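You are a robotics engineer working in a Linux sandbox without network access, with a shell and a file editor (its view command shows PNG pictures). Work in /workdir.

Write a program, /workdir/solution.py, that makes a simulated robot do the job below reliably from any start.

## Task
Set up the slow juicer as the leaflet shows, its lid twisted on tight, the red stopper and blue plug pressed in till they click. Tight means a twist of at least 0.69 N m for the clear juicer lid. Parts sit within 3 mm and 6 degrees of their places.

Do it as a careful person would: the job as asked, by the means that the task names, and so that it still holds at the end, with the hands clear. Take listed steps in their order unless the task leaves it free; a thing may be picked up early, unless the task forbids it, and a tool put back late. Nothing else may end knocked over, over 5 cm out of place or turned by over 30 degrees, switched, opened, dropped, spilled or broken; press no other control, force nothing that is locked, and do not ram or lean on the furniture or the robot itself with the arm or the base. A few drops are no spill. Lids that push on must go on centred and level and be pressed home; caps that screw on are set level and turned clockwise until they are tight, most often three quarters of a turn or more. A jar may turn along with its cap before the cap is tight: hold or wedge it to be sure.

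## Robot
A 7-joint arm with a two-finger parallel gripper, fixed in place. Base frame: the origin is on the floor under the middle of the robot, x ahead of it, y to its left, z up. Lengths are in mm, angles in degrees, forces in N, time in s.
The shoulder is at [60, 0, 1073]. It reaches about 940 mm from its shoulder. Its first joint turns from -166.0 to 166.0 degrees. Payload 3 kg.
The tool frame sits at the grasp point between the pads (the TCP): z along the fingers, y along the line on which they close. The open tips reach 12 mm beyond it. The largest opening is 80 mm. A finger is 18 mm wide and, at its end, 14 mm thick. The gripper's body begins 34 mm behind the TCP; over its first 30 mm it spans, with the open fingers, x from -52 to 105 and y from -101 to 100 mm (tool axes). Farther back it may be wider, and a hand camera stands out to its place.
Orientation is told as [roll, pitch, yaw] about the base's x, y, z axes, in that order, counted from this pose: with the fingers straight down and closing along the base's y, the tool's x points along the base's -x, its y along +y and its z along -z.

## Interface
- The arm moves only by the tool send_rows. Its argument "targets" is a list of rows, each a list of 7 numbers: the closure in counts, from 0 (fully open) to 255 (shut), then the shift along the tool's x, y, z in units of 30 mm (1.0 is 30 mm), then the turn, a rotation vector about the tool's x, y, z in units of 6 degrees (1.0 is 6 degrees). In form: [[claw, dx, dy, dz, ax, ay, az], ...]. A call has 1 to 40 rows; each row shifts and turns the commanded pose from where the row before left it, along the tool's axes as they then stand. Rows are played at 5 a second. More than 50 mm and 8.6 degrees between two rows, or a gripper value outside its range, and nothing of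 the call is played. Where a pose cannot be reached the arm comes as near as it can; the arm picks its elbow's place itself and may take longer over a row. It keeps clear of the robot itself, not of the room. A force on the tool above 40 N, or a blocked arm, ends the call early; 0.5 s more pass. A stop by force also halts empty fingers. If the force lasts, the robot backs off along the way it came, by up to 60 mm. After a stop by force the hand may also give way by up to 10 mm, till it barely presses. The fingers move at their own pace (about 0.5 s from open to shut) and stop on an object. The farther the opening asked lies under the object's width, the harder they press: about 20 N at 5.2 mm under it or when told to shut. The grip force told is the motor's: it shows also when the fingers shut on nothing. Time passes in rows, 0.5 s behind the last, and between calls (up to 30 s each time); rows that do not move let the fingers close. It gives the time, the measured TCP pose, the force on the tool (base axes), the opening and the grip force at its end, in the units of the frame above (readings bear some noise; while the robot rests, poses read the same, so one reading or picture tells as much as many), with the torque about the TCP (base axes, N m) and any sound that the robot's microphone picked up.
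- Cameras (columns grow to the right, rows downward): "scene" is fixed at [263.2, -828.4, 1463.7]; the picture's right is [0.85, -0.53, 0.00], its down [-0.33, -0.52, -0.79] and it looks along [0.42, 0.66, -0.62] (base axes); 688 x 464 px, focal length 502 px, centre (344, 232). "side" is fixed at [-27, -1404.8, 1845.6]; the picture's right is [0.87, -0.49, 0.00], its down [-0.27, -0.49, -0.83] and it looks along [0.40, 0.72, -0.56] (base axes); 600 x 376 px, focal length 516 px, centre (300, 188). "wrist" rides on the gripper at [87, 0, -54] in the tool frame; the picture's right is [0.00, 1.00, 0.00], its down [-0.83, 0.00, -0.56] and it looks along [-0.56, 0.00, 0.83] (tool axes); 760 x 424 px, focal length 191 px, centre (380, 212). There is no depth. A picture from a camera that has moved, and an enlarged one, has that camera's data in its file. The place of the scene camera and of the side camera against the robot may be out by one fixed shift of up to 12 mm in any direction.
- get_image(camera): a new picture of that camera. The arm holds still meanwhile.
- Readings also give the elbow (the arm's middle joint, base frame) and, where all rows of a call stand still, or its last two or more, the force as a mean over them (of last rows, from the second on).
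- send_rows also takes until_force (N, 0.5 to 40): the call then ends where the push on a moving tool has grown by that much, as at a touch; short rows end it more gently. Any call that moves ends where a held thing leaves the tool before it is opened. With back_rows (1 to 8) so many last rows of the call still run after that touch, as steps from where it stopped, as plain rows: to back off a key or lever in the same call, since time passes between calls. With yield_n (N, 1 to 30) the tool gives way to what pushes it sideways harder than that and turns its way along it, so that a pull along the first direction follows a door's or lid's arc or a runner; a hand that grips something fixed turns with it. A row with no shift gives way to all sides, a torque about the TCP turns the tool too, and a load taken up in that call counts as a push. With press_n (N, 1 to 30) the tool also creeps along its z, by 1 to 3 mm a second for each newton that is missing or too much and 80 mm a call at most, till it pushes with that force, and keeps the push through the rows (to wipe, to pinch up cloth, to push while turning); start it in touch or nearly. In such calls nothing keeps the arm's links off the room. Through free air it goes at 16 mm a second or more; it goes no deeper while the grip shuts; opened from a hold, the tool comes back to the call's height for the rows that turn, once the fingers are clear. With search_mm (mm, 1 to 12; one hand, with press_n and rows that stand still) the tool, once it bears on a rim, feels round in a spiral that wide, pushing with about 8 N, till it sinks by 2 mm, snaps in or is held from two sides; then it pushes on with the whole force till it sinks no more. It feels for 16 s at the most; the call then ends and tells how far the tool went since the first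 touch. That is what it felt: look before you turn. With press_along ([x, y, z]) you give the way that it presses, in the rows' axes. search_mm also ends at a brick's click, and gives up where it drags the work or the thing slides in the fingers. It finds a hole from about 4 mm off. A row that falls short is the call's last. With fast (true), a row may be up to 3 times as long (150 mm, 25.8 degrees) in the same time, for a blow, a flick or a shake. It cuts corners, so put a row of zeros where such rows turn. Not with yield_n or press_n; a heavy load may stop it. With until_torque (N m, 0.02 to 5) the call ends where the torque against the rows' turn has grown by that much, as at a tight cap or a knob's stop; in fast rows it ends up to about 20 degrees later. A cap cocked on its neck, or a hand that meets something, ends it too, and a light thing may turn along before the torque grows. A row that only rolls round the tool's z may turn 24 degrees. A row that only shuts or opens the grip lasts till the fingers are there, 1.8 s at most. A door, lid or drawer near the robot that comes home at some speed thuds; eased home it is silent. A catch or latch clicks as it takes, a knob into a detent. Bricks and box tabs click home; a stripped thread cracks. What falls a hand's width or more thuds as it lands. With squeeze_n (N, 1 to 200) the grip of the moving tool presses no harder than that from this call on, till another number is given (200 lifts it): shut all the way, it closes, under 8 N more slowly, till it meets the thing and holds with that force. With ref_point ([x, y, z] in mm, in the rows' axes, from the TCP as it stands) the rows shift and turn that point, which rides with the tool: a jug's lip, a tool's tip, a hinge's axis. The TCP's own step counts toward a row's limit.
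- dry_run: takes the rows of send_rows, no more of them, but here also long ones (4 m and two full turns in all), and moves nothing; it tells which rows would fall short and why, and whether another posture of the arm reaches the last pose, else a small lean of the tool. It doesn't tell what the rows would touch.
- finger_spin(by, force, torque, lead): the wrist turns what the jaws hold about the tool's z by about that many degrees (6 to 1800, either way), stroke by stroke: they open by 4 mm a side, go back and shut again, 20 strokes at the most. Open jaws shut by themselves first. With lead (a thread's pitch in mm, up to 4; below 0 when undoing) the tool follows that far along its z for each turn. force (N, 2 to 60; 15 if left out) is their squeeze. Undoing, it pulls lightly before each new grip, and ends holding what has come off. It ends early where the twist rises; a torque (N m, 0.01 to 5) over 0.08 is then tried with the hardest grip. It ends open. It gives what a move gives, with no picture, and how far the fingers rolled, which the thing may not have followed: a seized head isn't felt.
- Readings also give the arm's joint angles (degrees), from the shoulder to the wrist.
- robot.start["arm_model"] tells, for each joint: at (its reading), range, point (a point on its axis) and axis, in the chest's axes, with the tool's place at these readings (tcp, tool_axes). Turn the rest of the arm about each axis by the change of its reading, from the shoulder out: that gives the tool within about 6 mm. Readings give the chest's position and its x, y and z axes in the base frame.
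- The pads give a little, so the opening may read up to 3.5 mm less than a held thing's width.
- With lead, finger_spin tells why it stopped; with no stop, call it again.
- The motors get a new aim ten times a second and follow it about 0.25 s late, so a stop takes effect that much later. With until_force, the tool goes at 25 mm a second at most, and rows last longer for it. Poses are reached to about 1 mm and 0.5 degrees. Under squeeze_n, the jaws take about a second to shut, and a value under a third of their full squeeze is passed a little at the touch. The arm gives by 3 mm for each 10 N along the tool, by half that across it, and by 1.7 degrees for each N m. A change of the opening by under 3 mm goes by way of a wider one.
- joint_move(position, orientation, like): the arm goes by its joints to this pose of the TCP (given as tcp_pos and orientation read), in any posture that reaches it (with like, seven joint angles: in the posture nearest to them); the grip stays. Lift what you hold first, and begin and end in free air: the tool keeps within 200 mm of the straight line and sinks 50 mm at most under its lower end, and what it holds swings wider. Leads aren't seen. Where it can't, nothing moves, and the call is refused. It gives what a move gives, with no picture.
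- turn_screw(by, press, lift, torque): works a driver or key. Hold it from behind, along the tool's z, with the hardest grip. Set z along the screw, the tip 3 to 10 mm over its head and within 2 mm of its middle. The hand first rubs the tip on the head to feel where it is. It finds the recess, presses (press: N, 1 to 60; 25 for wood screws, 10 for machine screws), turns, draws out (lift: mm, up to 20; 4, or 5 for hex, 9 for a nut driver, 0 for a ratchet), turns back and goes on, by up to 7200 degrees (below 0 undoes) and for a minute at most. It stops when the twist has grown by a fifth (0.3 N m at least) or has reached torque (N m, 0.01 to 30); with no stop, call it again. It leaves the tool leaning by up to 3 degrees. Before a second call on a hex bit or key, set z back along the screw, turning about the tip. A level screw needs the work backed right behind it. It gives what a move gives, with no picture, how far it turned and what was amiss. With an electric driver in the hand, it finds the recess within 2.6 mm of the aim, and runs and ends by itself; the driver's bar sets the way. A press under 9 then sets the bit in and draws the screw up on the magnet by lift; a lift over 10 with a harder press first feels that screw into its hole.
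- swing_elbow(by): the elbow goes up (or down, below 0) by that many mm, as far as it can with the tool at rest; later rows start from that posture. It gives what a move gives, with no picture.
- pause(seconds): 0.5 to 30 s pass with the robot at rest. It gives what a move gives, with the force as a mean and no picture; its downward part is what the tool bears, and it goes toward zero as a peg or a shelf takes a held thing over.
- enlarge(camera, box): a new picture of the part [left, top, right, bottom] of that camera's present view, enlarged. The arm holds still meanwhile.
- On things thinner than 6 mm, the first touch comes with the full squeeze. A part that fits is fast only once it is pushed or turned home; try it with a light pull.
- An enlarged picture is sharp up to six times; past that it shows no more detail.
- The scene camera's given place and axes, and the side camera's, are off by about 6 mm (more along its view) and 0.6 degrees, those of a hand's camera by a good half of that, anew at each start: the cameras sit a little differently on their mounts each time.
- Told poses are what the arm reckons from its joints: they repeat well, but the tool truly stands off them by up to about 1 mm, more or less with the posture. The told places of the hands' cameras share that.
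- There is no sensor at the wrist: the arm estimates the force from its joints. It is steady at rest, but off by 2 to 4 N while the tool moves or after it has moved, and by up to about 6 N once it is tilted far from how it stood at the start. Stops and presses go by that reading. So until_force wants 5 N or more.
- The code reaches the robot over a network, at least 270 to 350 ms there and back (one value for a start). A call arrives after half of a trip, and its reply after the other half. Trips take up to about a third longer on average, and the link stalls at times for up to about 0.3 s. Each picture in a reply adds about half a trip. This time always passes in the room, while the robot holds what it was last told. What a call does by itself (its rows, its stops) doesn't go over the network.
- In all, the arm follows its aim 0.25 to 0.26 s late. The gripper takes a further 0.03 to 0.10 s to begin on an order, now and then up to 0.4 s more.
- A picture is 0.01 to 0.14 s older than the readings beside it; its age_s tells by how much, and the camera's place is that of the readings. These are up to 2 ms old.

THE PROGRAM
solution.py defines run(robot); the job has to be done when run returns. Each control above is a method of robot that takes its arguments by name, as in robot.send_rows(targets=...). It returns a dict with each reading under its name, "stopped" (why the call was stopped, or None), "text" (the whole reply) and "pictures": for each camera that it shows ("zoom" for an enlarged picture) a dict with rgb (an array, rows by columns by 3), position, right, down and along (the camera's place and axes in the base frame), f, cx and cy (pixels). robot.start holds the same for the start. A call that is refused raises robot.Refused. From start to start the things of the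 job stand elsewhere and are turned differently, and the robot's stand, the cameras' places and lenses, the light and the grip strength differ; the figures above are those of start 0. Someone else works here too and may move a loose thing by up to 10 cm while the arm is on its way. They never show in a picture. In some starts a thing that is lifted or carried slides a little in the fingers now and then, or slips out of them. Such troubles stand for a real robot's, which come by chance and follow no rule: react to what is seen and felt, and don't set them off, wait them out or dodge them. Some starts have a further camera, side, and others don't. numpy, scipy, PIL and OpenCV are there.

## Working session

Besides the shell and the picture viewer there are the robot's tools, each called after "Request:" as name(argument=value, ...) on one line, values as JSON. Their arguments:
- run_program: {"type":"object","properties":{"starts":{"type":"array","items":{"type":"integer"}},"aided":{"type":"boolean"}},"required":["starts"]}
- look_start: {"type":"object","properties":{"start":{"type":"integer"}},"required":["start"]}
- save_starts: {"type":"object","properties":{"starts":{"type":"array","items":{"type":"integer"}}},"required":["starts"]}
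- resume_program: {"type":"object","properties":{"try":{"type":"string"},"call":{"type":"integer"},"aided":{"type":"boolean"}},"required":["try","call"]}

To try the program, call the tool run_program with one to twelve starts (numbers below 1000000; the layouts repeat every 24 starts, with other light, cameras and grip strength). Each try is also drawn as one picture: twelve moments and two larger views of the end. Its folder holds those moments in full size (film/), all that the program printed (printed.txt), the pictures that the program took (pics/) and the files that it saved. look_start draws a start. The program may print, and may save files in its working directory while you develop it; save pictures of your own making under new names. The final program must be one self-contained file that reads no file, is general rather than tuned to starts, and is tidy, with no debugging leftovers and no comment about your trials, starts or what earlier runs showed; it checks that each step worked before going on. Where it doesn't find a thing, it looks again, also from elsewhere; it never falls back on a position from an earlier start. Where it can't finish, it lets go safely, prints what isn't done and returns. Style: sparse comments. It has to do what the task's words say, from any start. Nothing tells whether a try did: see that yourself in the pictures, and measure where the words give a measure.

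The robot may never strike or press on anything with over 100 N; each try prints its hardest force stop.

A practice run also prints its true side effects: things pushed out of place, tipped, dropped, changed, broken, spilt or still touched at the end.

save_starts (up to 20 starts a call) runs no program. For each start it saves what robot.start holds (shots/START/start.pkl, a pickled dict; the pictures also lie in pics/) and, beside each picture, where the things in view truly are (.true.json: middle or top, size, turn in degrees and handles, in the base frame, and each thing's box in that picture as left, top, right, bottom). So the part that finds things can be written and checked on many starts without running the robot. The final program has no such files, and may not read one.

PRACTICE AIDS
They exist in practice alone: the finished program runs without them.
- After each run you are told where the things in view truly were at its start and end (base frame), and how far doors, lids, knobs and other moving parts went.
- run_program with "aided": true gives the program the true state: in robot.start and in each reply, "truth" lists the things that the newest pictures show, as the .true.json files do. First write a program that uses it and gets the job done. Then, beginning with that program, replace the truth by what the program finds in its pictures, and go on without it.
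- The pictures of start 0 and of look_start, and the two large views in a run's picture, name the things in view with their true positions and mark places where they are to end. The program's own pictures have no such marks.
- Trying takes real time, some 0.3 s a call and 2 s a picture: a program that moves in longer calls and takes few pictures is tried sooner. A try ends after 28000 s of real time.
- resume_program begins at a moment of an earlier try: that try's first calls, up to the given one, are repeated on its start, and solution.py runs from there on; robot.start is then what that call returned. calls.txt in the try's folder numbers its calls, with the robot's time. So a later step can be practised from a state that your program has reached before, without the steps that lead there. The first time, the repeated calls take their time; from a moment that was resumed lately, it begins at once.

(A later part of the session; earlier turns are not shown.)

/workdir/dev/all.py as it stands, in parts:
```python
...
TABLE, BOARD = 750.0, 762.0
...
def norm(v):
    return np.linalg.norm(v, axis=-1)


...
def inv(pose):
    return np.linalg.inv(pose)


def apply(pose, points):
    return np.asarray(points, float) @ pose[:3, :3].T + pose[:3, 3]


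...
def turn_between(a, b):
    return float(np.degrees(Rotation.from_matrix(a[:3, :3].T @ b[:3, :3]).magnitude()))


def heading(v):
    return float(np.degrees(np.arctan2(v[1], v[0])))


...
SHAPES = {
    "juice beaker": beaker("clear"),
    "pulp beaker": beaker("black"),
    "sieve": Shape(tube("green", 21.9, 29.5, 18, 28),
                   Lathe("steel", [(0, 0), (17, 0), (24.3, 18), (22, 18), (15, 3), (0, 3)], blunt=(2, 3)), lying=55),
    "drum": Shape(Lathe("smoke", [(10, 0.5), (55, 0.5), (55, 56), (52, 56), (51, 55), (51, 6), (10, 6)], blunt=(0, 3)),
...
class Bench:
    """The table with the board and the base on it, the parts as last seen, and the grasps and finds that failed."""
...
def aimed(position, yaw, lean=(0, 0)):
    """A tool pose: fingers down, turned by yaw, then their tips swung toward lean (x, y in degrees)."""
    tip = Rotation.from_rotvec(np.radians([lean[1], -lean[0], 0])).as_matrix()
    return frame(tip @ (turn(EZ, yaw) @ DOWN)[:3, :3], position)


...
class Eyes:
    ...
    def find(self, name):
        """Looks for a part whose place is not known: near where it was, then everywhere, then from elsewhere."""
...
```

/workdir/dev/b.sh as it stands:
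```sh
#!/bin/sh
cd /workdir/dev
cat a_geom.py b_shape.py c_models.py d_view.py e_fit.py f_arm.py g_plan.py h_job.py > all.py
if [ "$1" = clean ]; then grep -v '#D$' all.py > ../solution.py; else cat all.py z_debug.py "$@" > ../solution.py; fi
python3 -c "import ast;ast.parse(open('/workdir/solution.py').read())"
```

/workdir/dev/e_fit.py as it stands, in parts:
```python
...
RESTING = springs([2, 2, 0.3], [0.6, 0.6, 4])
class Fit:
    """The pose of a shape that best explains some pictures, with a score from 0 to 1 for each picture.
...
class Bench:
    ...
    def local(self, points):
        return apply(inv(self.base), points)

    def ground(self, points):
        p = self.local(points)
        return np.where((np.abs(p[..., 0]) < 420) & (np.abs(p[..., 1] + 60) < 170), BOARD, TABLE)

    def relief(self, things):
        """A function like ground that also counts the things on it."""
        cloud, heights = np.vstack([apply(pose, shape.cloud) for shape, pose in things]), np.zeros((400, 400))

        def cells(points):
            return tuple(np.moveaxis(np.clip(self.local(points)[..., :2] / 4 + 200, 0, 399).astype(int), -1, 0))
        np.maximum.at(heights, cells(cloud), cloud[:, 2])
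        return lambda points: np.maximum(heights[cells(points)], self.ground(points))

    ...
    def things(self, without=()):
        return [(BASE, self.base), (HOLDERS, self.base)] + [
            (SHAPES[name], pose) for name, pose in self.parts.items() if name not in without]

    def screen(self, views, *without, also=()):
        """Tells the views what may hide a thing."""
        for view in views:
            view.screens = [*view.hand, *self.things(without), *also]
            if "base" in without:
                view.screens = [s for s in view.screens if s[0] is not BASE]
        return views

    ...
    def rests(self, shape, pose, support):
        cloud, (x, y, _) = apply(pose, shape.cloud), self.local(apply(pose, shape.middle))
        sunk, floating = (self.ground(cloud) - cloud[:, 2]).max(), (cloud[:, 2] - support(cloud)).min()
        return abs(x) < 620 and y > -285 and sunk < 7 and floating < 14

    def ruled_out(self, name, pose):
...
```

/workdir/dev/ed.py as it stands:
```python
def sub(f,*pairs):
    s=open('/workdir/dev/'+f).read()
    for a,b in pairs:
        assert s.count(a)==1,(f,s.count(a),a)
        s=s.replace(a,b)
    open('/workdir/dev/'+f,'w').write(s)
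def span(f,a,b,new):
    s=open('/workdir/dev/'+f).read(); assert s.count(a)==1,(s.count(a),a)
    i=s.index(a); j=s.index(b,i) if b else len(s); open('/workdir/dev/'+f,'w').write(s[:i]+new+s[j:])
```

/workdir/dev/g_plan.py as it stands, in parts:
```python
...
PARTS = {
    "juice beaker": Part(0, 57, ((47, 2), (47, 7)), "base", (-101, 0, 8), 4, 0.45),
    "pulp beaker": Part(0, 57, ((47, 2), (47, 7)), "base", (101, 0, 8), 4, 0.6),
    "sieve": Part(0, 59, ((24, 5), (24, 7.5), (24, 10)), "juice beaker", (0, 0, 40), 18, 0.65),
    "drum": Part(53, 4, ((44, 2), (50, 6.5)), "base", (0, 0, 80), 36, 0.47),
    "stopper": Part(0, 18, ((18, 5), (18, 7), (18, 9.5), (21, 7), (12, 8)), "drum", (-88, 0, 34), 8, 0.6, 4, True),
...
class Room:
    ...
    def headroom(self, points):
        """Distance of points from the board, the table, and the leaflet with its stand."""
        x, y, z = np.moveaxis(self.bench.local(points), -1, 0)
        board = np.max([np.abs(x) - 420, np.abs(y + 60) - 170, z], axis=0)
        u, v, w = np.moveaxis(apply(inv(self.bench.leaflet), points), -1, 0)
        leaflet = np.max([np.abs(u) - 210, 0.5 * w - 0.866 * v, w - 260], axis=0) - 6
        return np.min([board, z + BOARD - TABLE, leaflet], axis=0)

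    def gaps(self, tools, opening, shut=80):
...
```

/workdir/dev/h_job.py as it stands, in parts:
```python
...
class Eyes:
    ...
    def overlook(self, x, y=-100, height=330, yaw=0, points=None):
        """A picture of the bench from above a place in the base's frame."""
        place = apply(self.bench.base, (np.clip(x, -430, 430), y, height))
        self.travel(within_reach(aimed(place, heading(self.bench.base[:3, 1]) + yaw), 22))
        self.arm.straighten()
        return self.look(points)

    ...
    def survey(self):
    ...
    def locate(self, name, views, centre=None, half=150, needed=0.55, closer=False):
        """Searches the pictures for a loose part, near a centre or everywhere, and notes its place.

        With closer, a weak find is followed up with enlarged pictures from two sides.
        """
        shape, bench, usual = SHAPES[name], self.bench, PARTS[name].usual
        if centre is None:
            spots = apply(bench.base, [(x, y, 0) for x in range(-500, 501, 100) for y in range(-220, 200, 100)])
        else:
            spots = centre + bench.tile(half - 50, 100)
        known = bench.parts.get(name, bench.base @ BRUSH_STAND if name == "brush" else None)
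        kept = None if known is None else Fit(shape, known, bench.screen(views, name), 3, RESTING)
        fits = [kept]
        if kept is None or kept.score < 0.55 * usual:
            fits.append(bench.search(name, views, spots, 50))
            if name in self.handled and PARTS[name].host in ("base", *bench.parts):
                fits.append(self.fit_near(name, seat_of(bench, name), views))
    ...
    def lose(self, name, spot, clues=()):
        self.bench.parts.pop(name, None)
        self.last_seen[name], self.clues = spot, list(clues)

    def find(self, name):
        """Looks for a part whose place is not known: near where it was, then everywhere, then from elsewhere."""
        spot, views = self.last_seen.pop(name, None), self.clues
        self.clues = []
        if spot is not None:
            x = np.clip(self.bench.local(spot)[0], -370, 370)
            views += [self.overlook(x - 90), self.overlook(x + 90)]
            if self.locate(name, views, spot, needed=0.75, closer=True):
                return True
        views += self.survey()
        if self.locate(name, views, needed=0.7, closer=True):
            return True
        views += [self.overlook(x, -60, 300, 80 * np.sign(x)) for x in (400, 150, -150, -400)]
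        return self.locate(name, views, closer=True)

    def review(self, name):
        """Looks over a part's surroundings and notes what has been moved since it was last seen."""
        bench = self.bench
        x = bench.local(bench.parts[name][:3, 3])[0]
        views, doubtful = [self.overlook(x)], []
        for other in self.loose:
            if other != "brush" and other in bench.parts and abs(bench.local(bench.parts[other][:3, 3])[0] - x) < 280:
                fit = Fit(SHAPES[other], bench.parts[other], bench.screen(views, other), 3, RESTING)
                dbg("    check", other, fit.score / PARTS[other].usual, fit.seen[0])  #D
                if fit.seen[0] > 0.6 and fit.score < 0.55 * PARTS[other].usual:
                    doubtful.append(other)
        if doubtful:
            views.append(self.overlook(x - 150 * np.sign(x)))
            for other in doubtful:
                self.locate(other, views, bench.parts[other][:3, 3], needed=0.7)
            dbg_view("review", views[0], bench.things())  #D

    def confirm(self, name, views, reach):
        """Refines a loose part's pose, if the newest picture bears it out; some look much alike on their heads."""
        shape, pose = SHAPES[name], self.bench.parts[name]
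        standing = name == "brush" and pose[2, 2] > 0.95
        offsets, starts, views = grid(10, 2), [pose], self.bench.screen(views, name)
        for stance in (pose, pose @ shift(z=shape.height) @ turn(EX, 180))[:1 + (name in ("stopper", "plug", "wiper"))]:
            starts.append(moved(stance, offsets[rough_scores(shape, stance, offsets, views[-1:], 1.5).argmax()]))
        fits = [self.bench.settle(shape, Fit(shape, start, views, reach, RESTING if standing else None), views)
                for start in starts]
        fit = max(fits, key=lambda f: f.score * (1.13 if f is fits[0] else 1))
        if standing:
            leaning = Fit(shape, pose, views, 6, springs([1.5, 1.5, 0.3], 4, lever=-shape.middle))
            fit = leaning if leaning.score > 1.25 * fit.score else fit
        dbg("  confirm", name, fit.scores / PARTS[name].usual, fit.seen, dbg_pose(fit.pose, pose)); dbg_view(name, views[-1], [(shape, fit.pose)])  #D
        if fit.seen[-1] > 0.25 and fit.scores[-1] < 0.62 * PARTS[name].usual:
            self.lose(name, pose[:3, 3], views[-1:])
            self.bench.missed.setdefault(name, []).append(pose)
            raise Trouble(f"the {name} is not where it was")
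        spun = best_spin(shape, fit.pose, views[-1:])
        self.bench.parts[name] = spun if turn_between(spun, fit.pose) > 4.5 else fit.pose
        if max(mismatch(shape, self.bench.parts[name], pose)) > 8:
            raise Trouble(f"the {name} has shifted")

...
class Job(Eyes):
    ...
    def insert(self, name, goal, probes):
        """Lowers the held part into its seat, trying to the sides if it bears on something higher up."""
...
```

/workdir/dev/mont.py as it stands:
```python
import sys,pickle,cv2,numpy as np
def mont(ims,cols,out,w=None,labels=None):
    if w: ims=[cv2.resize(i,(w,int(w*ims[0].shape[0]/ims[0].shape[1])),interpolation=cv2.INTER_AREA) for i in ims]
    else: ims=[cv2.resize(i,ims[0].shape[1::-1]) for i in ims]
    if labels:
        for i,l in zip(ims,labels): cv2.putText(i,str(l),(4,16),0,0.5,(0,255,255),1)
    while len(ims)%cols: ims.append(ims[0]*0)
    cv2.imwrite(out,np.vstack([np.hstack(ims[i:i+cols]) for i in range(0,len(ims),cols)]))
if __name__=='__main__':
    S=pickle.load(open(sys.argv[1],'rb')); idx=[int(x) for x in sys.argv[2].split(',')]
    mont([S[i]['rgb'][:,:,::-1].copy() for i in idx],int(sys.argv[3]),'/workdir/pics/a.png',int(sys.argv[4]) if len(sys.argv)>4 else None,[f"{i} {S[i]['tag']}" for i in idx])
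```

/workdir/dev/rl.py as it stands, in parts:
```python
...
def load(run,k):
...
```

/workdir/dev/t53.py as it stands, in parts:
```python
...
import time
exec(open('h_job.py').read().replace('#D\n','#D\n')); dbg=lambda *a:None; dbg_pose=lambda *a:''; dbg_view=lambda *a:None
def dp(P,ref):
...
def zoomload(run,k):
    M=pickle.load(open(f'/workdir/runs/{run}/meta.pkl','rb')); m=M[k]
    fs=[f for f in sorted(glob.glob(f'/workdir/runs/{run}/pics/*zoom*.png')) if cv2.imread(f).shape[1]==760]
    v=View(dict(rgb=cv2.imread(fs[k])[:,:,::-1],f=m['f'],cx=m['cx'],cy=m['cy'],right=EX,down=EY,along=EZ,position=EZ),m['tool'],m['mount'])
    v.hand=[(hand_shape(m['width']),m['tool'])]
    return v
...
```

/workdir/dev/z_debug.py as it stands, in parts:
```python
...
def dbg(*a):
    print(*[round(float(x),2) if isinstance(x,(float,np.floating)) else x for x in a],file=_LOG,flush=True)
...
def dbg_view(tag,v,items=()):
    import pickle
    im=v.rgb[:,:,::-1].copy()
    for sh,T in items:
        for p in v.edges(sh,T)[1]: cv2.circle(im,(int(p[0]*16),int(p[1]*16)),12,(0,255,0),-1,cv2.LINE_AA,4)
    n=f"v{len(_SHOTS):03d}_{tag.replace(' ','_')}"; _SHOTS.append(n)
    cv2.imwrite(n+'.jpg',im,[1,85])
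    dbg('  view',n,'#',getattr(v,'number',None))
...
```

Request:
run_program(starts=[203,206,209,212,215,218])

```text
start 203: the program ran to its end; ended at 1121 s after 478 calls; force stops 0; side effects: none; picture: runs/059_start203/film.png
truly, at the start (base frame, mm): clear juice beaker middle [495.0, 41.0, 791.0], turned 142.0 degrees; black pulp beaker middle [557.0, -530.0, 779.0], turned -93.0 degrees; green froth sieve middle [500.0, -292.0, 776.0], turned -74.0 degrees; clear juicing drum middle [816.0, 254.0, 789.0], turned 42.0 degrees; yellow shaft seal middle [461.0, -63.0, 764.0], turned -102.0 degrees; white wiper frame middle [597.0, 318.0, 794.0], turned 32.0 degrees; gold strainer basket middle [604.0, 168.0, 800.0], turned -81.0 degrees; brown auger middle [595.0, -342.0, 805.0], turned 124.0 degrees; red hopper middle [675.0, -483.0, 783.0], turned 85.0 degrees; black pusher middle [771.0, -487.0, 801.0], turned -167.0 degrees; orange cleaning brush middle [538.0, -140.0, 818.0], turned -90.0 degrees; clear juicer lid middle [728.0, -298.0, 810.0], turned -90.0 degrees; red spout stopper middle [606.0, -94.0, 774.0], turned 173.0 degrees; blue pulp plug middle [478.0, -223.0, 774.0], turned -71.0 degrees
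truly, at the end (base frame, mm): clear juice beaker middle [699.0, 31.0, 799.0], turned 172.0 degrees; black pulp beaker middle [699.0, -172.0, 799.0], turned 49.0 degrees; green froth sieve middle [699.0, 31.0, 824.0], turned -74.0 degrees; clear juicing drum middle [697.0, -69.0, 870.0], turned -91.0 degrees; yellow shaft seal middle [698.0, -71.0, 854.0], turned 40.0 degrees; white wiper frame middle [697.0, -72.0, 880.0], turned -89.0 degrees; gold strainer basket middle [698.0, -71.0, 886.0], turned -67.0 degrees; brown auger middle [651.0, -463.0, 788.0], turned -83.0 degrees; red hopper middle [697.0, -71.0, 991.0], turned 3.0 degrees; black pusher middle [697.0, -71.0, 989.0], turned -67.0 degrees; orange cleaning brush middle [644.0, -138.0, 826.0], turned -79.0 degrees; clear juicer lid middle [697.0, -70.0, 936.0], turned 177.0 degrees; red spout stopper middle [698.0, 18.0, 888.0], turned -148.0 degrees; blue pulp plug middle [697.0, -156.0, 889.0], turned -141.0 degrees; juicer motor base middle [698.0, -70.0, 820.0], turned -90.0 degrees; beige prep board middle [638.0, -70.0, 767.0], turned -90.0 degrees
drops ['pulp beaker', 'drum', 'plug', 'auger']
FAILED auger the auger was not found
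end True

start 206: the program ran to its end; ended at 467 s after 168 calls; force stops 0; side effects: none; picture: runs/059_start206/film.png
truly, at the start (base frame, mm): clear juice beaker middle [366.0, 506.0, 791.0], turned 4.0 degrees; black pulp beaker middle [669.0, 91.0, 791.0], turned -88.0 degrees; green froth sieve middle [593.0, 2.0, 776.0], turned 138.0 degrees; clear juicing drum middle [517.0, 597.0, 786.0], turned -139.0 degrees; yellow shaft seal middle [487.0, 107.0, 768.0], turned -42.0 degrees; white wiper frame middle [210.0, 544.0, 794.0], turned 82.0 degrees; gold strainer basket middle [315.0, 397.0, 800.0], turned -45.0 degrees; brown auger middle [704.0, -69.0, 805.0], turned 38.0 degrees; red hopper middle [859.0, 0.0, 778.0], turned 121.0 degrees; black pusher middle [759.0, -151.0, 789.0], turned 67.0 degrees; orange cleaning brush middle [515.0, 175.0, 818.0], turned -45.0 degrees; clear juicer lid middle [761.0, 198.0, 810.0], turned -45.0 degrees; red spout stopper middle [453.0, 139.0, 774.0], turned 69.0 degrees; blue pulp plug middle [401.0, 322.0, 774.0], turned -103.0 degrees
truly, at the end (base frame, mm): clear juice beaker middle [507.0, 410.0, 799.0], turned 85.0 degrees; black pulp beaker middle [650.0, 266.0, 799.0], turned -88.0 degrees; green froth sieve middle [506.0, 407.0, 825.0], turned -155.0 degrees; clear juicing drum middle [629.0, 440.0, 824.0], turned -31.0 degrees; yellow shaft seal middle [487.0, 107.0, 768.0], turned -42.0 degrees; white wiper frame middle [210.0, 544.0, 794.0], turned 82.0 degrees; gold strainer basket middle [315.0, 397.0, 800.0], turned -45.0 degrees; brown auger middle [704.0, -69.0, 805.0], turned 38.0 degrees; red hopper middle [859.0, 0.0, 778.0], turned 121.0 degrees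; black pusher middle [759.0, -151.0, 789.0], turned 67.0 degrees; orange cleaning brush middle [515.0, 175.0, 818.0], turned -45.0 degrees; clear juicer lid middle [761.0, 198.0, 810.0], turned -45.0 degrees; red spout stopper middle [453.0, 139.0, 774.0], turned 69.0 degrees; blue pulp plug middle [401.0, 322.0, 774.0], turned -103.0 degrees; juicer motor base middle [578.0, 338.0, 820.0], turned -45.0 degrees; beige prep board middle [536.0, 296.0, 767.0], turned -45.0 degrees
drops ['drum', 'seal', 'wiper', 'brush']
FAILED drum gave up
stopped gave up ['drum', 'stopper', 'plug', 'seal', 'wiper', 'strainer', 'auger', 'lid', 'hopper', 'pusher', 'brush']

start 209: the program ran to its end; ended at 471 s after 143 calls; force stops 0; side effects: none; picture: runs/059_start209/film.png
truly, at the start (base frame, mm): clear juice beaker middle [370.0, 371.0, 791.0], turned 172.0 degrees; black pulp beaker middle [709.0, 94.0, 791.0], turned -45.0 degrees; green froth sieve middle [606.0, 117.0, 776.0], turned -119.0 degrees; clear juicing drum middle [373.0, 707.0, 790.0], turned 145.0 degrees; yellow shaft seal middle [528.0, 630.0, 763.0], turned 12.0 degrees; white wiper frame middle [207.0, 582.0, 794.0], turned -159.0 degrees; gold strainer basket middle [271.0, 442.0, 800.0], turned 30.0 degrees; brown auger middle [568.0, 207.0, 805.0], turned -45.0 degrees; red hopper middle [914.0, 122.0, 778.0], turned 76.0 degrees; black pusher middle [759.0, -39.0, 789.0], turned -45.0 degrees; orange cleaning brush middle [515.0, 246.0, 818.0], turned -45.0 degrees; clear juicer lid middle [761.0, 269.0, 810.0], turned -45.0 degrees; red spout stopper middle [548.0, 284.0, 774.0], turned -127.0 degrees; blue pulp plug middle [366.0, 552.0, 774.0], turned -29.0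 degrees
truly, at the end (base frame, mm): clear juice beaker middle [507.0, 481.0, 799.0], turned -119.0 degrees; black pulp beaker middle [650.0, 338.0, 799.0], turned -65.0 degrees; green froth sieve middle [507.0, 480.0, 824.0], turned 10.0 degrees; clear juicing drum middle [684.0, 650.0, 778.0], turned -122.0 degrees; yellow shaft seal middle [528.0, 630.0, 763.0], turned 12.0 degrees; white wiper frame middle [207.0, 582.0, 794.0], turned -159.0 degrees; gold strainer basket middle [271.0, 442.0, 800.0], turned 30.0 degrees; brown auger middle [568.0, 207.0, 805.0], turned -45.0 degrees; red hopper middle [914.0, 122.0, 778.0], turned 76.0 degrees; black pusher middle [759.0, -39.0, 789.0], turned -45.0 degrees; orange cleaning brush middle [515.0, 246.0, 818.0], turned -45.0 degrees; clear juicer lid middle [761.0, 269.0, 810.0], turned -45.0 degrees; red spout stopper middle [548.0, 284.0, 774.0], turned -127.0 degrees; blue pulp plug middle [366.0, 552.0, 774.0], turned -29.0 degrees; juicer motor base middle [578.0, 409.0, 820.0], turned -45.0 degrees; beige prep board middle [536.0, 366.0, 767.0], turned -45.0 degrees
drops ['juice beaker', 'drum', 'stopper', 'hopper', 'pusher']
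FAILED drum the drum was not found
stopped the drum was not found ['drum', 'stopper', 'plug', 'seal', 'wiper', 'strainer', 'auger', 'lid', 'hopper', 'pusher', 'brush']

start 212: the program ran to its end; ended at 1002 s after 441 calls; force stops 0; side effects: juicer brush on the floor; picture: runs/059_start212/film.png
truly, at the start (base frame, mm): clear juice beaker middle [290.0, 349.0, 786.0], turned -55.0 degrees; black pulp beaker middle [731.0, 87.0, 787.0], turned -53.0 degrees; green froth sieve middle [561.0, 214.0, 776.0], turned -45.0 degrees; clear juicing drum middle [323.0, 792.0, 790.0], turned -157.0 degrees; yellow shaft seal middle [537.0, 144.0, 768.0], turned -31.0 degrees; white wiper frame middle [155.0, 556.0, 794.0], turned -132.0 degrees; gold strainer basket middle [260.0, 477.0, 800.0], turned 173.0 degrees; brown auger middle [520.0, 288.0, 805.0], turned 144.0 degrees; red hopper middle [862.0, 204.0, 777.0], turned -33.0 degrees; black pusher middle [643.0, 162.0, 801.0], turned 27.0 degrees; orange cleaning brush middle [444.0, 317.0, 818.0], turned -45.0 degrees; clear juicer lid middle [698.0, 291.0, 810.0], turned 116.0 degrees; red spout stopper middle [419.0, 286.0, 774.0], turned -99.0 degrees; blue pulp plug middle [460.0, 228.0, 774.0], turned -180.0 degrees
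truly, at the end (base frame, mm): clear juice beaker middle [436.0, 551.0, 799.0], turned -24.0 degrees; black pulp beaker middle [580.0, 408.0, 799.0], turned 117.0 degrees; green froth sieve middle [435.0, 551.0, 824.0], turned 135.0 degrees; clear juicing drum middle [507.0, 480.0, 870.0], turned -46.0 degrees; yellow shaft seal middle [508.0, 479.0, 854.0], turned 97.0 degrees; white wiper frame middle [507.0, 479.0, 880.0], turned -46.0 degrees; gold strainer basket middle [507.0, 479.0, 886.0], turned 116.0 degrees; brown auger middle [508.0, 479.0, 903.0], turned 138.0 degrees; red hopper middle [507.0, 478.0, 991.0], turned 107.0 degrees; black pusher middle [507.0, 478.0, 989.0], turned -83.0 degrees; orange cleaning brush middle [-224.0, 772.0, 6.0], turned 143.0 degrees; clear juicer lid middle [507.0, 479.0, 936.0], turned -45.0 degrees; red spout stopper middle [446.0, 542.0, 888.0], turned 111.0 degrees; blue pulp plug middle [567.0, 418.0, 889.0], turned -121.0 degrees; juicer motor base middle [508.0, 479.0, 820.0], turned -45.0 degrees; beige prep board middle [465.0, 437.0, 767.0], turned -45.0 degrees
drops ['juice beaker', 'stopper', 'strainer', 'auger', 'brush']
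FAILED brush the brush was not found
end True

start 215: the program ran to its end; ended at 1114 s after 470 calls; force stops 0; side effects: none; picture: runs/059_start215/film.png
truly, at the start (base frame, mm): clear juice beaker middle [86.0, 441.0, 791.0], turned 17.0 degrees; black pulp beaker middle [484.0, 534.0, 791.0], turned -55.0 degrees; green froth sieve middle [560.0, 726.0, 776.0], turned 2.0 degrees; clear juicing drum middle [2.0, 782.0, 787.0], turned 91.0 degrees; yellow shaft seal middle [318.0, 540.0, 768.0], turned 57.0 degrees; white wiper frame middle [-189.0, 585.0, 794.0], turned 142.0 degrees; gold strainer basket middle [-8.0, 503.0, 800.0], turned 0.0 degrees; brown auger middle [180.0, 423.0, 805.0], turned 78.0 degrees; red hopper middle [655.0, 560.0, 779.0], turned -171.0 degrees; black pusher middle [680.0, 419.0, 789.0], turned 30.0 degrees; orange cleaning brush middle [290.0, 488.0, 818.0], turned 0.0 degrees; clear juicer lid middle [448.0, 678.0, 810.0], turned 0.0 degrees; red spout stopper middle [409.0, 531.0, 774.0], turned -66.0 degrees; blue pulp plug middle [-49.0, 618.0, 774.0], turned 102.0 degrees; juicer motor base middle [220.0, 648.0, 820.0], turned 0.0 degrees; beige prep board middle [220.0, 588.0, 767.0], turned 0.0 degrees
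truly, at the end (base frame, mm): clear juice beaker middle [119.0, 649.0, 799.0], turned 147.0 degrees; black pulp beaker middle [322.0, 649.0, 799.0], turned -26.0 degrees; green froth sieve middle [119.0, 648.0, 824.0], turned -98.0 degrees; clear juicing drum middle [219.0, 648.0, 870.0], turned -1.0 degrees; yellow shaft seal middle [220.0, 648.0, 854.0], turned 119.0 degrees; white wiper frame middle [220.0, 647.0, 880.0], turned -180.0 degrees; gold strainer basket middle [221.0, 648.0, 886.0], turned -169.0 degrees; brown auger middle [220.0, 648.0, 903.0], turned 180.0 degrees; red hopper middle [220.0, 648.0, 991.0], turned -34.0 degrees; black pusher middle [220.0, 648.0, 989.0], turned -102.0 degrees; orange cleaning brush middle [288.0, 594.0, 826.0], turned 30.0 degrees; clear juicer lid middle [220.0, 648.0, 936.0], turned 5.0 degrees; red spout stopper middle [132.0, 648.0, 888.0], turned 68.0 degrees; blue pulp plug middle [305.0, 647.0, 888.0], turned 130.0 degrees; juicer motor base middle [220.0, 648.0, 820.0], turned 0.0 degrees; beige prep board middle [220.0, 588.0, 767.0], turned 0.0 degrees
drops ['drum', 'stopper', 'seal', 'lid', 'pusher']
end True

start 218: the program ran to its end; ended at 1454 s after 548 calls; force stops 0; side effects: none; picture: runs/059_start218/film.png
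truly, at the start (base frame, mm): clear juice beaker middle [419.0, 279.0, 791.0], turned -19.0 degrees; black pulp beaker middle [786.0, -119.0, 779.0], turned -30.0 degrees; green froth sieve middle [691.0, -76.0, 776.0], turned -7.0 degrees; clear juicing drum middle [472.0, 644.0, 786.0], turned 159.0 degrees; yellow shaft seal middle [174.0, 404.0, 763.0], turned 71.0 degrees; white wiper frame middle [223.0, 572.0, 794.0], turned -75.0 degrees; gold strainer basket middle [334.0, 421.0, 800.0], turned -24.0 degrees; brown auger middle [614.0, -12.0, 805.0], turned -139.0 degrees; red hopper middle [847.0, 91.0, 783.0], turned -45.0 degrees; black pusher middle [895.0, 0.0, 789.0], turned 48.0 degrees; orange cleaning brush middle [515.0, 175.0, 818.0], turned -45.0 degrees; clear juicer lid middle [756.0, 179.0, 810.0], turned -145.0 degrees; red spout stopper middle [753.0, 32.0, 774.0], turned -149.0 degrees; blue pulp plug middle [666.0, 445.0, 762.0], turned 149.0 degrees; juicer motor base middle [578.0, 338.0, 820.0], turned -45.0 degrees; beige prep board middle [536.0, 296.0, 767.0], turned -45.0 degrees
truly, at the end (base frame, mm): clear juice beaker middle [507.0, 410.0, 799.0], turned 51.0 degrees; black pulp beaker middle [651.0, 266.0, 799.0], turned 147.0 degrees; green froth sieve middle [437.0, 508.0, 776.0], turned -21.0 degrees; clear juicing drum middle [577.0, 339.0, 870.0], turned -44.0 degrees; yellow shaft seal middle [578.0, 338.0, 854.0], turned -2.0 degrees; white wiper frame middle [578.0, 338.0, 880.0], turned 136.0 degrees; gold strainer basket middle [579.0, 338.0, 886.0], turned 168.0 degrees; brown auger middle [578.0, 338.0, 903.0], turned -155.0 degrees; red hopper middle [661.0, 260.0, 852.0], turned -75.0 degrees; black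 pusher middle [895.0, 0.0, 789.0], turned 48.0 degrees; orange cleaning brush middle [588.0, 252.0, 826.0], turned -105.0 degrees; clear juicer lid middle [578.0, 338.0, 936.0], turned 7.0 degrees; red spout stopper middle [515.0, 400.0, 888.0], turned -68.0 degrees; blue pulp plug middle [640.0, 279.0, 889.0], turned -91.0 degrees; juicer motor base middle [578.0, 338.0, 820.0], turned -45.0 degrees; beige prep board middle [536.0, 296.0, 767.0], turned -45.0 degrees
drops ['sieve', 'drum', 'wiper', 'auger', 'hopper', 'pusher', 'brush']
FAILED sieve gave up
FAILED hopper the hopper was not found
end True
```

```bash
cd /workdir/runs && for r in 059_start203 059_start206 059_start209 059_start212 059_start215 059_start218; do echo "== $r"; grep -E "^(DROP|TROUBLE|FAILED|MOVE|locate|  respun)" $r/log.txt | awk '/^DROP|^TROUBLE|^FAILED/{p=4} p>0{print; p--}' | grep -v "yaw=-\?0.0$" | cut -c1-130 | head -50; done
```

```text
== 059_start203
DROP pulp beaker 3 16 [352.8 -97.9 127. ] w 0.0 t 204.2
TROUBLE the pulp beaker is not in the fingers t 204.2
MOVE pulp beaker False 17.74 80.0 75 t 229.7
TROUBLE spin belief drum 10.0
DROP drum 10 22 [-137.6   80.2  150.6] w 0.0 t 433.2
TROUBLE the drum is not in the fingers t 433.2
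locate drum [None, 0.42, 0.2] d=[-190.9   96.    -0.4] tilt=0.2 yaw=65.0
MOVE drum True 0.87 0.0 22 t 448.5
TROUBLE spin belief drum 10.0
  respun d=[-0.1  0.1  0. ] tilt=0.0 yaw=-10.5
MOVE stopper True 1.55 0.0 36 t 487.9
DROP plug 2 10 [ 119.  -110.1  140.9] w 0.0 t 553.0
TROUBLE the plug is not in the fingers t 553.0
locate plug [None, 0.57, 0.0] d=[ 141.4 -180.2    0. ] tilt=0.1 yaw=-89.9
MOVE plug True 2.16 10.0 42 t 563.5
TROUBLE spin at seat
MOVE wiper True 2.12 0.0 23.3 t 743.9
TROUBLE spin belief wiper -7.0
  respun d=[-0. -0. -0.] tilt=0.0 yaw=8.5
MOVE strainer True 1.92 0.0 21.8 t 782.6
DROP auger 7 11 [  0.4   0.5 202.4] w 0.0 t 843.7
TROUBLE the auger is not in the fingers t 843.7
locate auger [None, None, 0.01, None, 0.02] d=[  4.2 -96.8  62.8] tilt=23.7 yaw=30.0
locate auger [None, 0.11, 0.01, 0.14] d=[388.4 -40.8   6.9] tilt=17.6 yaw=-135.0
FAILED auger the auger was not found
locate hopper [0.05, 0.45] d=[433.3 -14.8   0.1] tilt=21.1 yaw=0.3
MOVE lid True 0.87 0.0 66 t 923.2
== 059_start206
TROUBLE the sieve is not where it was t 154.7
MOVE sieve True 2.89 10.0 77 t 166.4
TROUBLE spin belief drum -7.0
DROP drum 13 16 [ -0.9  -0.2 130.4] w 0.0 t 224.0
TROUBLE the drum is not in the fingers t 224.0
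locate drum [None, 0.11, 0.19, 0.16, 0.26] d=[-37.9  84.3  47.5] tilt=61.8 yaw=13.9
locate drum [None, 0.08, 0.25, 0.08, 0.4] d=[-37.7  82.8  48.1] tilt=62.0 yaw=13.7
TROUBLE the juice beaker has been knocked t 282.8
TROUBLE the hand cannot get at the drum t 416.2
locate drum [None, 0.14, 0.2, 0.16, 0.28] d=[-37.6  83.3  47.6] tilt=61.5 yaw=14.2
locate drum [None, 0.08, 0.25, 0.13, 0.39] d=[-38.7  82.8  48.3] tilt=62.0 yaw=13.9
MOVE None False inf None 80 t 461.2
TROUBLE the hand cannot get at the drum t 461.2
FAILED drum gave up
== 059_start209
DROP juice beaker 10 16 [-99.7   0.3 134.5] w 0.0 t 100.1
TROUBLE the juice beaker is not in the fingers t 100.1
locate juice beaker [None, 0.53, 0.18] d=[-110.   -39.1   14.2] tilt=10.8 yaw=-0.2
MOVE juice beaker True 2.15 20.0 75 t 111.7
TROUBLE spin belief drum 7.0
DROP drum 16 26 [-54.6  45.5 155.9] w 0.0 t 304.7
TROUBLE the drum is not in the fingers t 304.7
locate drum [None, 0.19, 0.23, 0.28, 0.28] d=[-0.1 -0.8 81.1] tilt=0.2 yaw=0.9
locate drum [None, None, 0.22, None, 0.14] d=[ 0.  -0.7 81.4] tilt=0.3 yaw=-0.3
locate drum [None, 0.2, 0.21, 0.14] d=[-0.5 -0.8 80.4] tilt=0.5 yaw=0.6
FAILED drum the drum was not found
== 059_start212
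DROP juice beaker 2 12 [ -78.9 -133.5  110.2] w 0.0 t 92.3
TROUBLE the juice beaker is not in the fingers t 92.3
MOVE juice beaker True 2.33 10.0 75 t 105.6
TROUBLE spin belief drum -7.0
  respun d=[0.  0.1 0. ] tilt=0.1 yaw=5.7
MOVE stopper True 7.31 20.0 36 t 259.4
DROP stopper 7 11 [-88.4  -0.7 161.2] w 0.0 t 291.2
TROUBLE the stopper is not in the fingers t 291.2
locate stopper [None, None, 0.0, 0.47, 0.46] d=[ -67.8 -142.2   10.4] tilt=93.7 yaw=-110.4
MOVE stopper False 25.04 100.0 36 t 318.4
TROUBLE spin at seat
MOVE wiper True 2.15 0.0 23.3 t 571.6
TROUBLE spin belief wiper -10.0
  respun d=[-0.   0.1 -0. ] tilt=0.0 yaw=9.3
MOVE strainer True 1.91 0.0 21.8 t 608.2
DROP strainer 7 11 [  0.1   1.  189.4] w 0.0 t 629.3
TROUBLE the strainer is not in the fingers t 629.3
locate strainer [None, None, 0.07, 0.04, 0.05] d=[ 0.3 -1.  85.1] tilt=0.6 yaw=0.2
locate strainer [None, 0.09, 0.07, 0.62] d=[-273.5   89.8   33.3] tilt=80.0 yaw=-160.0
MOVE strainer True 10.21 32.0 21.8 t 682.4
DROP auger 1 14 [105.1 -92.3 154.8] w 0.0 t 742.9
TROUBLE the auger is not in the fingers t 742.9
MOVE auger True 1.25 0.0 42 t 755.0
DROP brush 4 11 [ 69.5 -75.5 201. ] w 0.0 t 941.9
TROUBLE the brush is not in the fingers t 941.9
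locate brush [0.0, None, 0.0, None, None] d=[ 49.6 -57.8  34.2] tilt=4.1 yaw=0.2
locate brush [0.0, None, 0.0, None] d=[ 43.4 -62.8  25.7] tilt=8.1 yaw=0.5
locate brush [0.0, None, 0.0, None] d=[ 68.1 -53.9  29.5] tilt=32.1 yaw=-3.2
FAILED brush the brush was not found
== 059_start215
TROUBLE spin belief drum 7.0
DROP drum 2 17 [-174.7  109.8  105.4] w 0.0 t 246.5
TROUBLE the drum is not in the fingers t 246.5
locate drum [None, 0.46, 0.23] d=[-219.5  132.1   -3. ] tilt=8.6 yaw=91.1
MOVE drum True 1.51 10.0 22 t 267.9
TROUBLE spin belief drum 10.0
  respun d=[-0.1  0.1  0. ] tilt=0.0 yaw=-9.7
MOVE stopper True 1.56 0.0 36 t 311.8
DROP stopper 11 13 [-87.8   1.  136.1] w 0.0 t 336.4
TROUBLE the stopper is not in the fingers t 336.4
locate stopper [None, None, 0.0, 0.49] d=[-194.1  -39.3   10.4] tilt=93.8 yaw=-118.8
MOVE stopper False 24.01 100.0 36 t 352.9
DROP seal 9 22 [ 48.1 -54.2 176.5] w 0.0 t 567.8
TROUBLE the seal is not in the fingers t 567.8
MOVE brush False 40.05 60.0 30 t 579.2
MOVE seal True 8.1 10.0 52 t 643.4
TROUBLE spin at seat
MOVE wiper True 2.14 0.0 23.3 t 724.7
TROUBLE spin belief wiper 7.0
  respun d=[-0.1  0.1 -0. ] tilt=0.0 yaw=-9.0
MOVE strainer True 2.18 0.0 21.8 t 764.7
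DROP lid 2 27 [ 236.8 -125.4   35.1] w 0.0 t 867.3
TROUBLE the lid is not in the fingers t 867.3
MOVE lid True 0.87 0.0 66 t 879.8
DROP pusher 9 20 [173.5 -91.6 168. ] w 0.0 t 1013.2
TROUBLE the pusher is not in the fingers t 1013.2
MOVE pusher True 0.9 0.0 44 t 1024.2
== 059_start218
DROP sieve 15 25 [ 24.5 -56.5 155.8] w 0.0 t 173.6
TROUBLE the sieve is not in the fingers t 173.6
locate sieve [None, 0.19, 0.0, 0.69] d=[  47.2 -132.    32.8] tilt=169.7 yaw=-179.8
MOVE brush False 129.95 45.0 30 t 187.1
MOVE sieve False 106.75 180.0 77 t 258.0
FAILED sieve gave up
MOVE drum True 0.92 0.0 22 t 548.8
TROUBLE spin belief drum -10.0
DROP drum 1 22 [-265.9  111.7   58.6] w 0.0 t 572.4
TROUBLE the drum is not in the fingers t 572.4
locate drum [None, 0.47, 0.22] d=[-288.3  134.1   -4.1] tilt=8.1 yaw=-153.3
MOVE drum True 0.91 0.0 22 t 587.0
TROUBLE spin belief drum -7.0
  respun d=[ 0.   0.1 -0. ] tilt=0.0 yaw=7.9
MOVE stopper True 1.32 0.0 36 t 633.1
DROP wiper 6 15 [-189.1  -40.6  177.2] w 0.0 t 802.2
TROUBLE the wiper is not in the fingers t 802.2
locate wiper [None, 0.5, 0.14] d=[-331.1   46.8   -0. ] tilt=0.0 yaw=-79.8
MOVE wiper True 1.82 0.0 23.3 t 817.5
TROUBLE the wiper has shifted t 823.1
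MOVE wiper False 35.25 150.0 23.3 t 829.8
MOVE wiper False 26.67 90.0 80 t 884.3
TROUBLE spin at seat
MOVE wiper True 2.2 0.0 23.3 t 994.1
TROUBLE spin belief wiper -7.0
  respun d=[ 0.  -0.1 -0. ] tilt=0.0 yaw=8.8
MOVE strainer True 2.2 0.0 21.8 t 1041.3
DROP auger 7 13 [ 60.2 -49.8 203. ] w 0.0 t 1101.9
TROUBLE the auger is not in the fingers t 1101.9
MOVE auger True 1.18 0.0 42 t 1109.7
DROP hopper 13 15 [ -0.6  -0.3 234.9] w 0.0 t 1250.4
TROUBLE the hopper is not in the fingers t 1250.4
locate hopper [None, 0.24, 0.01, 0.24, 0.11] d=[128.1  37.8  20.5] tilt=22.2 yaw=-135.0
locate hopper [None, 0.09, 0.0, 0.18, 0.15] d=[70.7 39.4 36.2] tilt=63.9 yaw=-40.4
locate hopper [None, 0.09, 0.01, 0.13] d=[138.7  45.5  11.6] tilt=25.2 yaw=-180.0
FAILED hopper the hopper was not found
MOVE brush True 9.51 45.0 30 t 1348.7
DROP brush 17 35 [ 168.6 -119.2   33.9] w 0.0 t 1380.2
TROUBLE the brush is not in the fingers t 1380.2
locate brush [0.0, None, 0.0, 0.42] d=[ 204.8 -100.     7.4] tilt=89.9 yaw=-23.8
MOVE brush True 14.38 80.0 30 t 1393.3
```

```bash
cd /workdir/dev && cat > /tmp/e63.py <<'EOF'
import sys; sys.path.insert(0,'/workdir/dev')
from ed import *
sub('e_fit.py',
('''    def relief(self, things):''','''    def before_leaflet(self, points):
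        """Distance of points from the leaflet with its stand."""
        u, v, w = np.moveaxis(apply(inv(self.leaflet), points), -1, 0)
        return np.max([np.abs(u) - 210, 0.5 * w - 0.866 * v, w - 260], axis=0)

    def relief(self, things):'''),
('''        cloud, (x, y, _) = apply(pose, shape.cloud), self.local(apply(pose, shape.middle))
        sunk, floating = (self.ground(cloud) - cloud[:, 2]).max(), (cloud[:, 2] - support(cloud)).min()
        return abs(x) < 620 and y > -285 and sunk < 7 and floating < 14
''','''        cloud, middle = apply(pose, shape.cloud), apply(pose, shape.middle)
        sunk, floating = (self.ground(cloud) - cloud[:, 2]).max(), (cloud[:, 2] - support(cloud)).min()
        x, y, _ = self.local(middle)
        return abs(x) < 620 and y > -285 and self.before_leaflet(middle) > -20 and sunk < 7 and floating < 14
'''))
sub('g_plan.py',
('''        u, v, w = np.moveaxis(apply(inv(self.bench.leaflet), points), -1, 0)
        leaflet = np.max([np.abs(u) - 210, 0.5 * w - 0.866 * v, w - 260], axis=0) - 6
        return np.min([board, z + BOARD - TABLE, leaflet], axis=0)
''','''        return np.min([board, z + BOARD - TABLE, self.bench.before_leaflet(points) - 6], axis=0)
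'''))
sub('h_job.py',
('''            spots = apply(bench.base, [(x, y, 0) for x in range(-500, 501, 100) for y in range(-220, 200, 100)])
''','''            rows = range(-220, 300 if name in self.dropped else 200, 100)
            spots = apply(bench.base, [(x, y, 0) for x in range(-500, 501, 100) for y in rows])
'''),
('''        views += self.survey()
        if self.locate(name, views, needed=0.7, closer=True):
            return True
''','''        views += self.survey()
        if self.locate(name, views, needed=0.7, closer=True):
            return True
        for other in self.doubtful(views[-5:]):
            if not self.locate(other, views, self.bench.parts[other][:3, 3], needed=0.7):
                self.lose(other, self.bench.parts[other][:3, 3])
'''))
span('h_job.py','    def review(self, name):','    def confirm(','''    def doubtful(self, views):
        """The loose parts that the nearest of the pictures should show where they were noted, but does not."""
        bench, names = self.bench, []
        for name in self.loose:
            if name != "brush" and name in bench.parts:
                aside = [abs(bench.local(v.eye)[0] - bench.local(bench.parts[name][:3, 3])[0]) for v in views]
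                if min(aside) < 280:
                    nearest = bench.screen([views[np.argmin(aside)]], name)
                    fit = Fit(SHAPES[name], bench.parts[name], nearest, 3, RESTING)
                    dbg("    check", name, fit.score / PARTS[name].usual, fit.seen[0])  #D
                    if fit.seen[0] > 0.6 and fit.score < 0.55 * PARTS[name].usual:
                        names.append(name)
        return names

    def review(self, name):
        """Looks over a part's surroundings and notes what has been moved since it was last seen."""
        bench = self.bench
        x = bench.local(bench.parts[name][:3, 3])[0]
        views = [self.overlook(x)]
        doubtful = self.doubtful(views)
        if doubtful:
            views.append(self.overlook(x - 150 * np.sign(x)))
            for other in doubtful:
                self.locate(other, views, bench.parts[other][:3, 3], needed=0.7)
            dbg_view("review", views[0], bench.things())  #D

''')
EOF
python3 /tmp/e63.py; ./b.sh; grep -n "DROP auger" -A60 ../runs/059_start203/log.txt | grep -v "^[0-9]*-    \." | cut -c1-140 | head -30; cat t53.py | head -40; python3 - <<'EOF'
import pickle
for r,t0,t1 in (('059_start203',843,925),('059_start209',304,480),('059_start218',1250,1349)):
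    M=pickle.load(open(f'/workdir/runs/{r}/meta.pkl','rb'))
    print(r,[(k,round(m['t'])) for k,m in enumerate(M) if t0<m['t']<t1])
EOF
```

```text
661:DROP auger 7 11 [  0.4   0.5 202.4] w 0.0 t 843.7
662-TROUBLE the auger is not in the fingers t 843.7
664-  travel err d=[ 0.4 -0.6 -0.9] tilt=0.3 yaw=0.3 strain 0.0 elbow [-0.4  1.7  0.5] [-3.2, -2.7, 5.1, 118.6, 0.2, 63.8, 2.1]
666-  travel err d=[-0.9 -0.1  1.5] tilt=0.4 yaw=-0.1 strain 0.0 elbow [-0.   0.6 -0.1] [-12.1, 1.9, -4.7, 113.2, 0.5, 65.2, -17.1]
667-locate auger [None, None, 0.01, None, 0.02] d=[  4.2 -96.8  62.8] tilt=23.7 yaw=30.0
669-  travel err d=[1.2 0.6 0.2] tilt=0.2 yaw=-0.0 strain 0.0 elbow [  9.8 -16.   -0.3] [15.0, 14.4, 18.5, 97.4, -4.7, 69.1, 34.6]
671-  travel err d=[-0.1 -0.8  0.3] tilt=0.2 yaw=-0.2 strain 0.0 elbow [-0.4 -0.1 -0.2] [3.4, 0.0, 10.1, 115.4, 0.0, 64.3, 13.3]
673-  travel err d=[-0.5  0.9 -1.4] tilt=0.2 yaw=-0.2 strain 0.0 elbow [ 0.2  0.2 -0.6] [-6.5, -1.8, -0.9, 117.4, 0.1, 64.2, -7.6]
675-  travel err d=[ 0.8 -0.3 -1.2] tilt=0.2 yaw=0.2 strain 0.0 elbow [ 2.9  6.5 -0.4] [-16.8, 8.5, -10.5, 104.5, 1.4, 67.1, -27.5]
676-leaflet 0.63 d=[236.7 213.  -12. ] tilt=0.0 yaw=-8.0
678-  travel err d=[-0.   0.3 -0.5] tilt=0.2 yaw=0.2 strain 0.11 elbow [14.2 15.3 -1.7] [-30.7, 31.7, -14.7, 71.4, 7.6, 77.8, -44.8]
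679-locate auger [None, 0.11, 0.01, 0.14] d=[388.4 -40.8   6.9] tilt=17.6 yaw=-135.0
681-  travel err d=[-0.1  0.3 -1.2] tilt=0.1 yaw=-0.3 strain 0.46 elbow [ 1.5  1.6 -0.5] [-38.1, 39.3, -1.7, 62.1, 1.2, 78.5, -119.9]
683-  travel err d=[-0.3 -1.   1. ] tilt=0.1 yaw=0.4 strain 0.0 elbow [-1.7 -3.9  0.1] [-24.2, 12.8, 3.7, 103.4, -1.0, 63.8, -99.8]
685-  travel err d=[ 0.9 -1.5 -0.2] tilt=0.2 yaw=0.2 strain 0.38 elbow [ 1.1 -3.9  0.1] [1.0, 6.4, 7.1, 111.8, -0.7, 62.0, 88.6]
687-  travel err d=[ 0.4 -1.9  0.5] tilt=0.3 yaw=-0.5 strain 1.02 elbow [ 10.3 -17.4  -0.7] [17.4, 21.5, 14.7, 91.4, -6.1, 67.9, 112.9]
688-locate auger [None, 0.11, 0.01, 0.11] d=[387.7 -40.    9.9] tilt=3.5 yaw=-0.0
689-FAILED auger the auger was not found
690-  view v070_fail # None
692-  travel err d=[ 1.3 -0.4  2. ] tilt=0.3 yaw=0.1 strain 0.0 elbow [ 3.9  7.1 -0.1] [-20.2, 10.9, -9.7, 101.7, 2.4, 67.6, -30.6]
693-    check lid 1.02 1.0
694-    check hopper 0.06 1.0
695-    check pusher 1.02 1.0
697-  travel err d=[-0.5  0.4 -0.4] tilt=0.3 yaw=-0.1 strain 0.0 elbow [ 0.2 -0.1  0.2] [-11.7, 0.8, -3.6, 114.4, -0.1, 64.6, -15.3]
698-locate hopper [0.05, 0.45] d=[433.3 -14.8   0.1] tilt=21.1 yaw=0.3
699-  view v071_review # 115
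700-MOVE lid True 0.87 0.0 66 t 923.2
702-  travel err d=[-0.2  0.6  0.8] tilt=0.4 yaw=0.2 strain 0.0 elbow [ 0.1 -0.6  0.1] [-24.3, 40.9, 0.4, 79.0, -0.7, 60.3, -103.5]
703-  confirm lid [1.2] [1.] d=[0.5 0.3 0.1] tilt=0.1 yaw=0.0
704-  view v072_lid # 117
from rl import *
import time
exec(open('h_job.py').read().replace('#D\n','#D\n')); dbg=lambda *a:None; dbg_pose=lambda *a:''; dbg_view=lambda *a:None
def dp(P,ref):
    q=inv(ref)@P
    return f"d={q[:3,3].round(1)} tilt={angle(q[:3,2],EZ):.1f} yaw={heading(q[:3,0]):.1f}"
def after_drop(run,name):
    M=pickle.load(open(f'/workdir/runs/{run}/meta.pkl','rb'))
    t=float([l for l in open(f'/workdir/runs/{run}/log.txt') if l.startswith('DROP '+name)][0].split()[-1])
    return [k for k,m in enumerate(M) if m['t']>t],M
def zoomload(run,k):
    M=pickle.load(open(f'/workdir/runs/{run}/meta.pkl','rb')); m=M[k]
    fs=[f for f in sorted(glob.glob(f'/workdir/runs/{run}/pics/*zoom*.png')) if cv2.imread(f).shape[1]==760]
    v=View(dict(rgb=cv2.imread(fs[k])[:,:,::-1],f=m['f'],cx=m['cx'],cy=m['cy'],right=EX,down=EY,along=EZ,position=EZ),m['tool'],m['mount'])
    v.hand=[(hand_shape(m['width']),m['tool'])]
    return v
if __name__=='__main__':
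  for run,spot in (('052_start12',(-188,-133,0)),('052_start7',(-27-60,-2,0))):
    ks,M=after_drop(run,'drum'); m=M[ks[0]]
    views=[zoomload(run,k) for k in ks[:2]]
    b=Bench(m['base'],m['leaflet'],m['parts']); t=time.time()
    f=b.search('drum',views,apply(b.base,spot)+b.tile(100,100),50,'perched')
    print(run,f and (f.score,dp(f.pose,b.base),apply(f.pose,SHAPES['drum'].middle)),time.time()-t)
  for run in ['052_start3','052_start16','052_start20']+[r.split('/')[-1] for r in sorted(glob.glob('/workdir/runs/048_*'))][:8]:
    M=pickle.load(open(f'/workdir/runs/{run}/meta.pkl','rb')); out=[]
    for name in ('wiper','drum'):
      L=open(f'/workdir/runs/{run}/log.txt').read().split('\n')
      ks=[int(l.split()[-1]) for l in L if l.startswith('  view') and l.split()[1].endswith('_'+name)][:2]
      for k in ks:
        v=zoomload(run,k); m=M[ks[-1]]; b=Bench(m['base'],m['leaflet'],m['parts']); b.screen([v],name); P=m['parts'][name]
        out.append(round(wrap(heading((inv(P)@best_spin(SHAPES[name],P,[v]))[:3,0]),180)))
    print(run,out,flush=True)
059_start203 [(104, 847), (105, 850), (106, 864), (107, 867), (108, 870), (109, 873), (110, 876), (111, 892), (112, 895), (113, 901), (114, 904), (115, 921), (116, 923)]
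059_start209 [(32, 309), (33, 312), (34, 345), (35, 347), (36, 359), (37, 361), (38, 364), (39, 367), (40, 371), (41, 406), (42, 408), (43, 417), (44, 420), (45, 426), (46, 429), (47, 463), (48, 465)]
059_start218 [(134, 1255), (135, 1258), (136, 1275), (137, 1277), (138, 1288), (139, 1291), (140, 1293), (141, 1296), (142, 1300), (143, 1317), (144, 1320), (145, 1326), (146, 1329), (147, 1349)]
```

```bash
cd /workdir/dev && cat > t63.py <<'EOF'
from t53 import *
import t53,sys
t53.dbg=lambda *a: print('   ',*a,flush=True) if a[0]=='locate' else None
t53.dbg_pose=dp
class Replay(Eyes):
    def __init__(s,run,ks,name):
        M=pickle.load(open(f'/workdir/runs/{run}/meta.pkl','rb')); m=M[ks[0]]
        s.rec=[zoomload(run,k) for k in ks]
        s.bench=Bench(m['base'],m['leaflet'],m['parts']); s.loose=m['loose']; s.clues=[]; s.unfound=[]; s.handled={name}; s.dropped={name}; s.last_seen={}
    def overlook(s,x,y=-100,height=330,yaw=0,points=None):
        want=aimed(apply(s.bench.base,(np.clip(x,-430,430),y,height)),heading(s.bench.base[:3,1])+yaw)
        return min(s.rec,key=lambda v:norm((v.tool-want)[:3,3])+3*turn_between(v.tool,want))
    def survey(s): return [s.overlook(x) for x in (-400,-200,0,200,400)]
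for run,ks,name in [(('059_start203',range(104,115),'auger')),('059_start209',range(32,49),'drum'),('059_start218',range(134,147),'hopper')][int(sys.argv[1])::2]:
    e=Replay(run,list(ks),name); t=time.time(); print(run,e.find(name),time.time()-t, name in e.bench.parts and apply(e.bench.parts[name],SHAPES[name].middle))
EOF
(OMP_NUM_THREADS=1 python3 t63.py 0 > o1.txt 2>&1 &  OMP_NUM_THREADS=1 python3 t63.py 1 > o2.txt 2>&1; wait); cat o1.txt o2.txt; cd ../runs; python3 - <<'EOF'
import sys,glob; sys.path.insert(0,'/workdir/dev')
import cv2
from mont import mont
fs=[f for r in ('203','206','209','218') for f in sorted(glob.glob(f'059_start{r}/v*_fail.jpg'))]
mont([cv2.imread(f) for f in fs],3,'/workdir/pics/a.png',640,fs)
EOF
```

```text
    locate auger [None, 0.11, 0.01, 0.17] d=[399.6 -89.4  19.5] tilt=85.3 yaw=120.3
    locate auger [None, 0.17, 0.0, 0.24, 0.32] d=[381.7 -30.6  48.7] tilt=40.1 yaw=-60.1
    locate hopper [0.04, 0.48] d=[435.2 -13.1  -3.4] tilt=20.8 yaw=0.3
    locate auger [None, 0.12, 0.01, 0.42] d=[375.5  -7.7  22.5] tilt=86.7 yaw=-82.4
059_start203 True 30.35930347442627 [ 650.99 -463.1   786.97]
    locate hopper [None, 0.13, 0.01, 0.11] d=[96.6 54.4  0.3] tilt=13.5 yaw=0.9
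    locate hopper [None, 0.05, 0.01, 0.11] d=[118.8  18.7  16.1] tilt=53.2 yaw=160.2
059_start218 False 32.415915727615356 False
    locate drum [None, 0.16, 0.18, 0.37] d=[-96.  243.7  44.4] tilt=179.7 yaw=-77.0
059_start209 True 86.06074166297913 [683.31 649.36 778.38]
```

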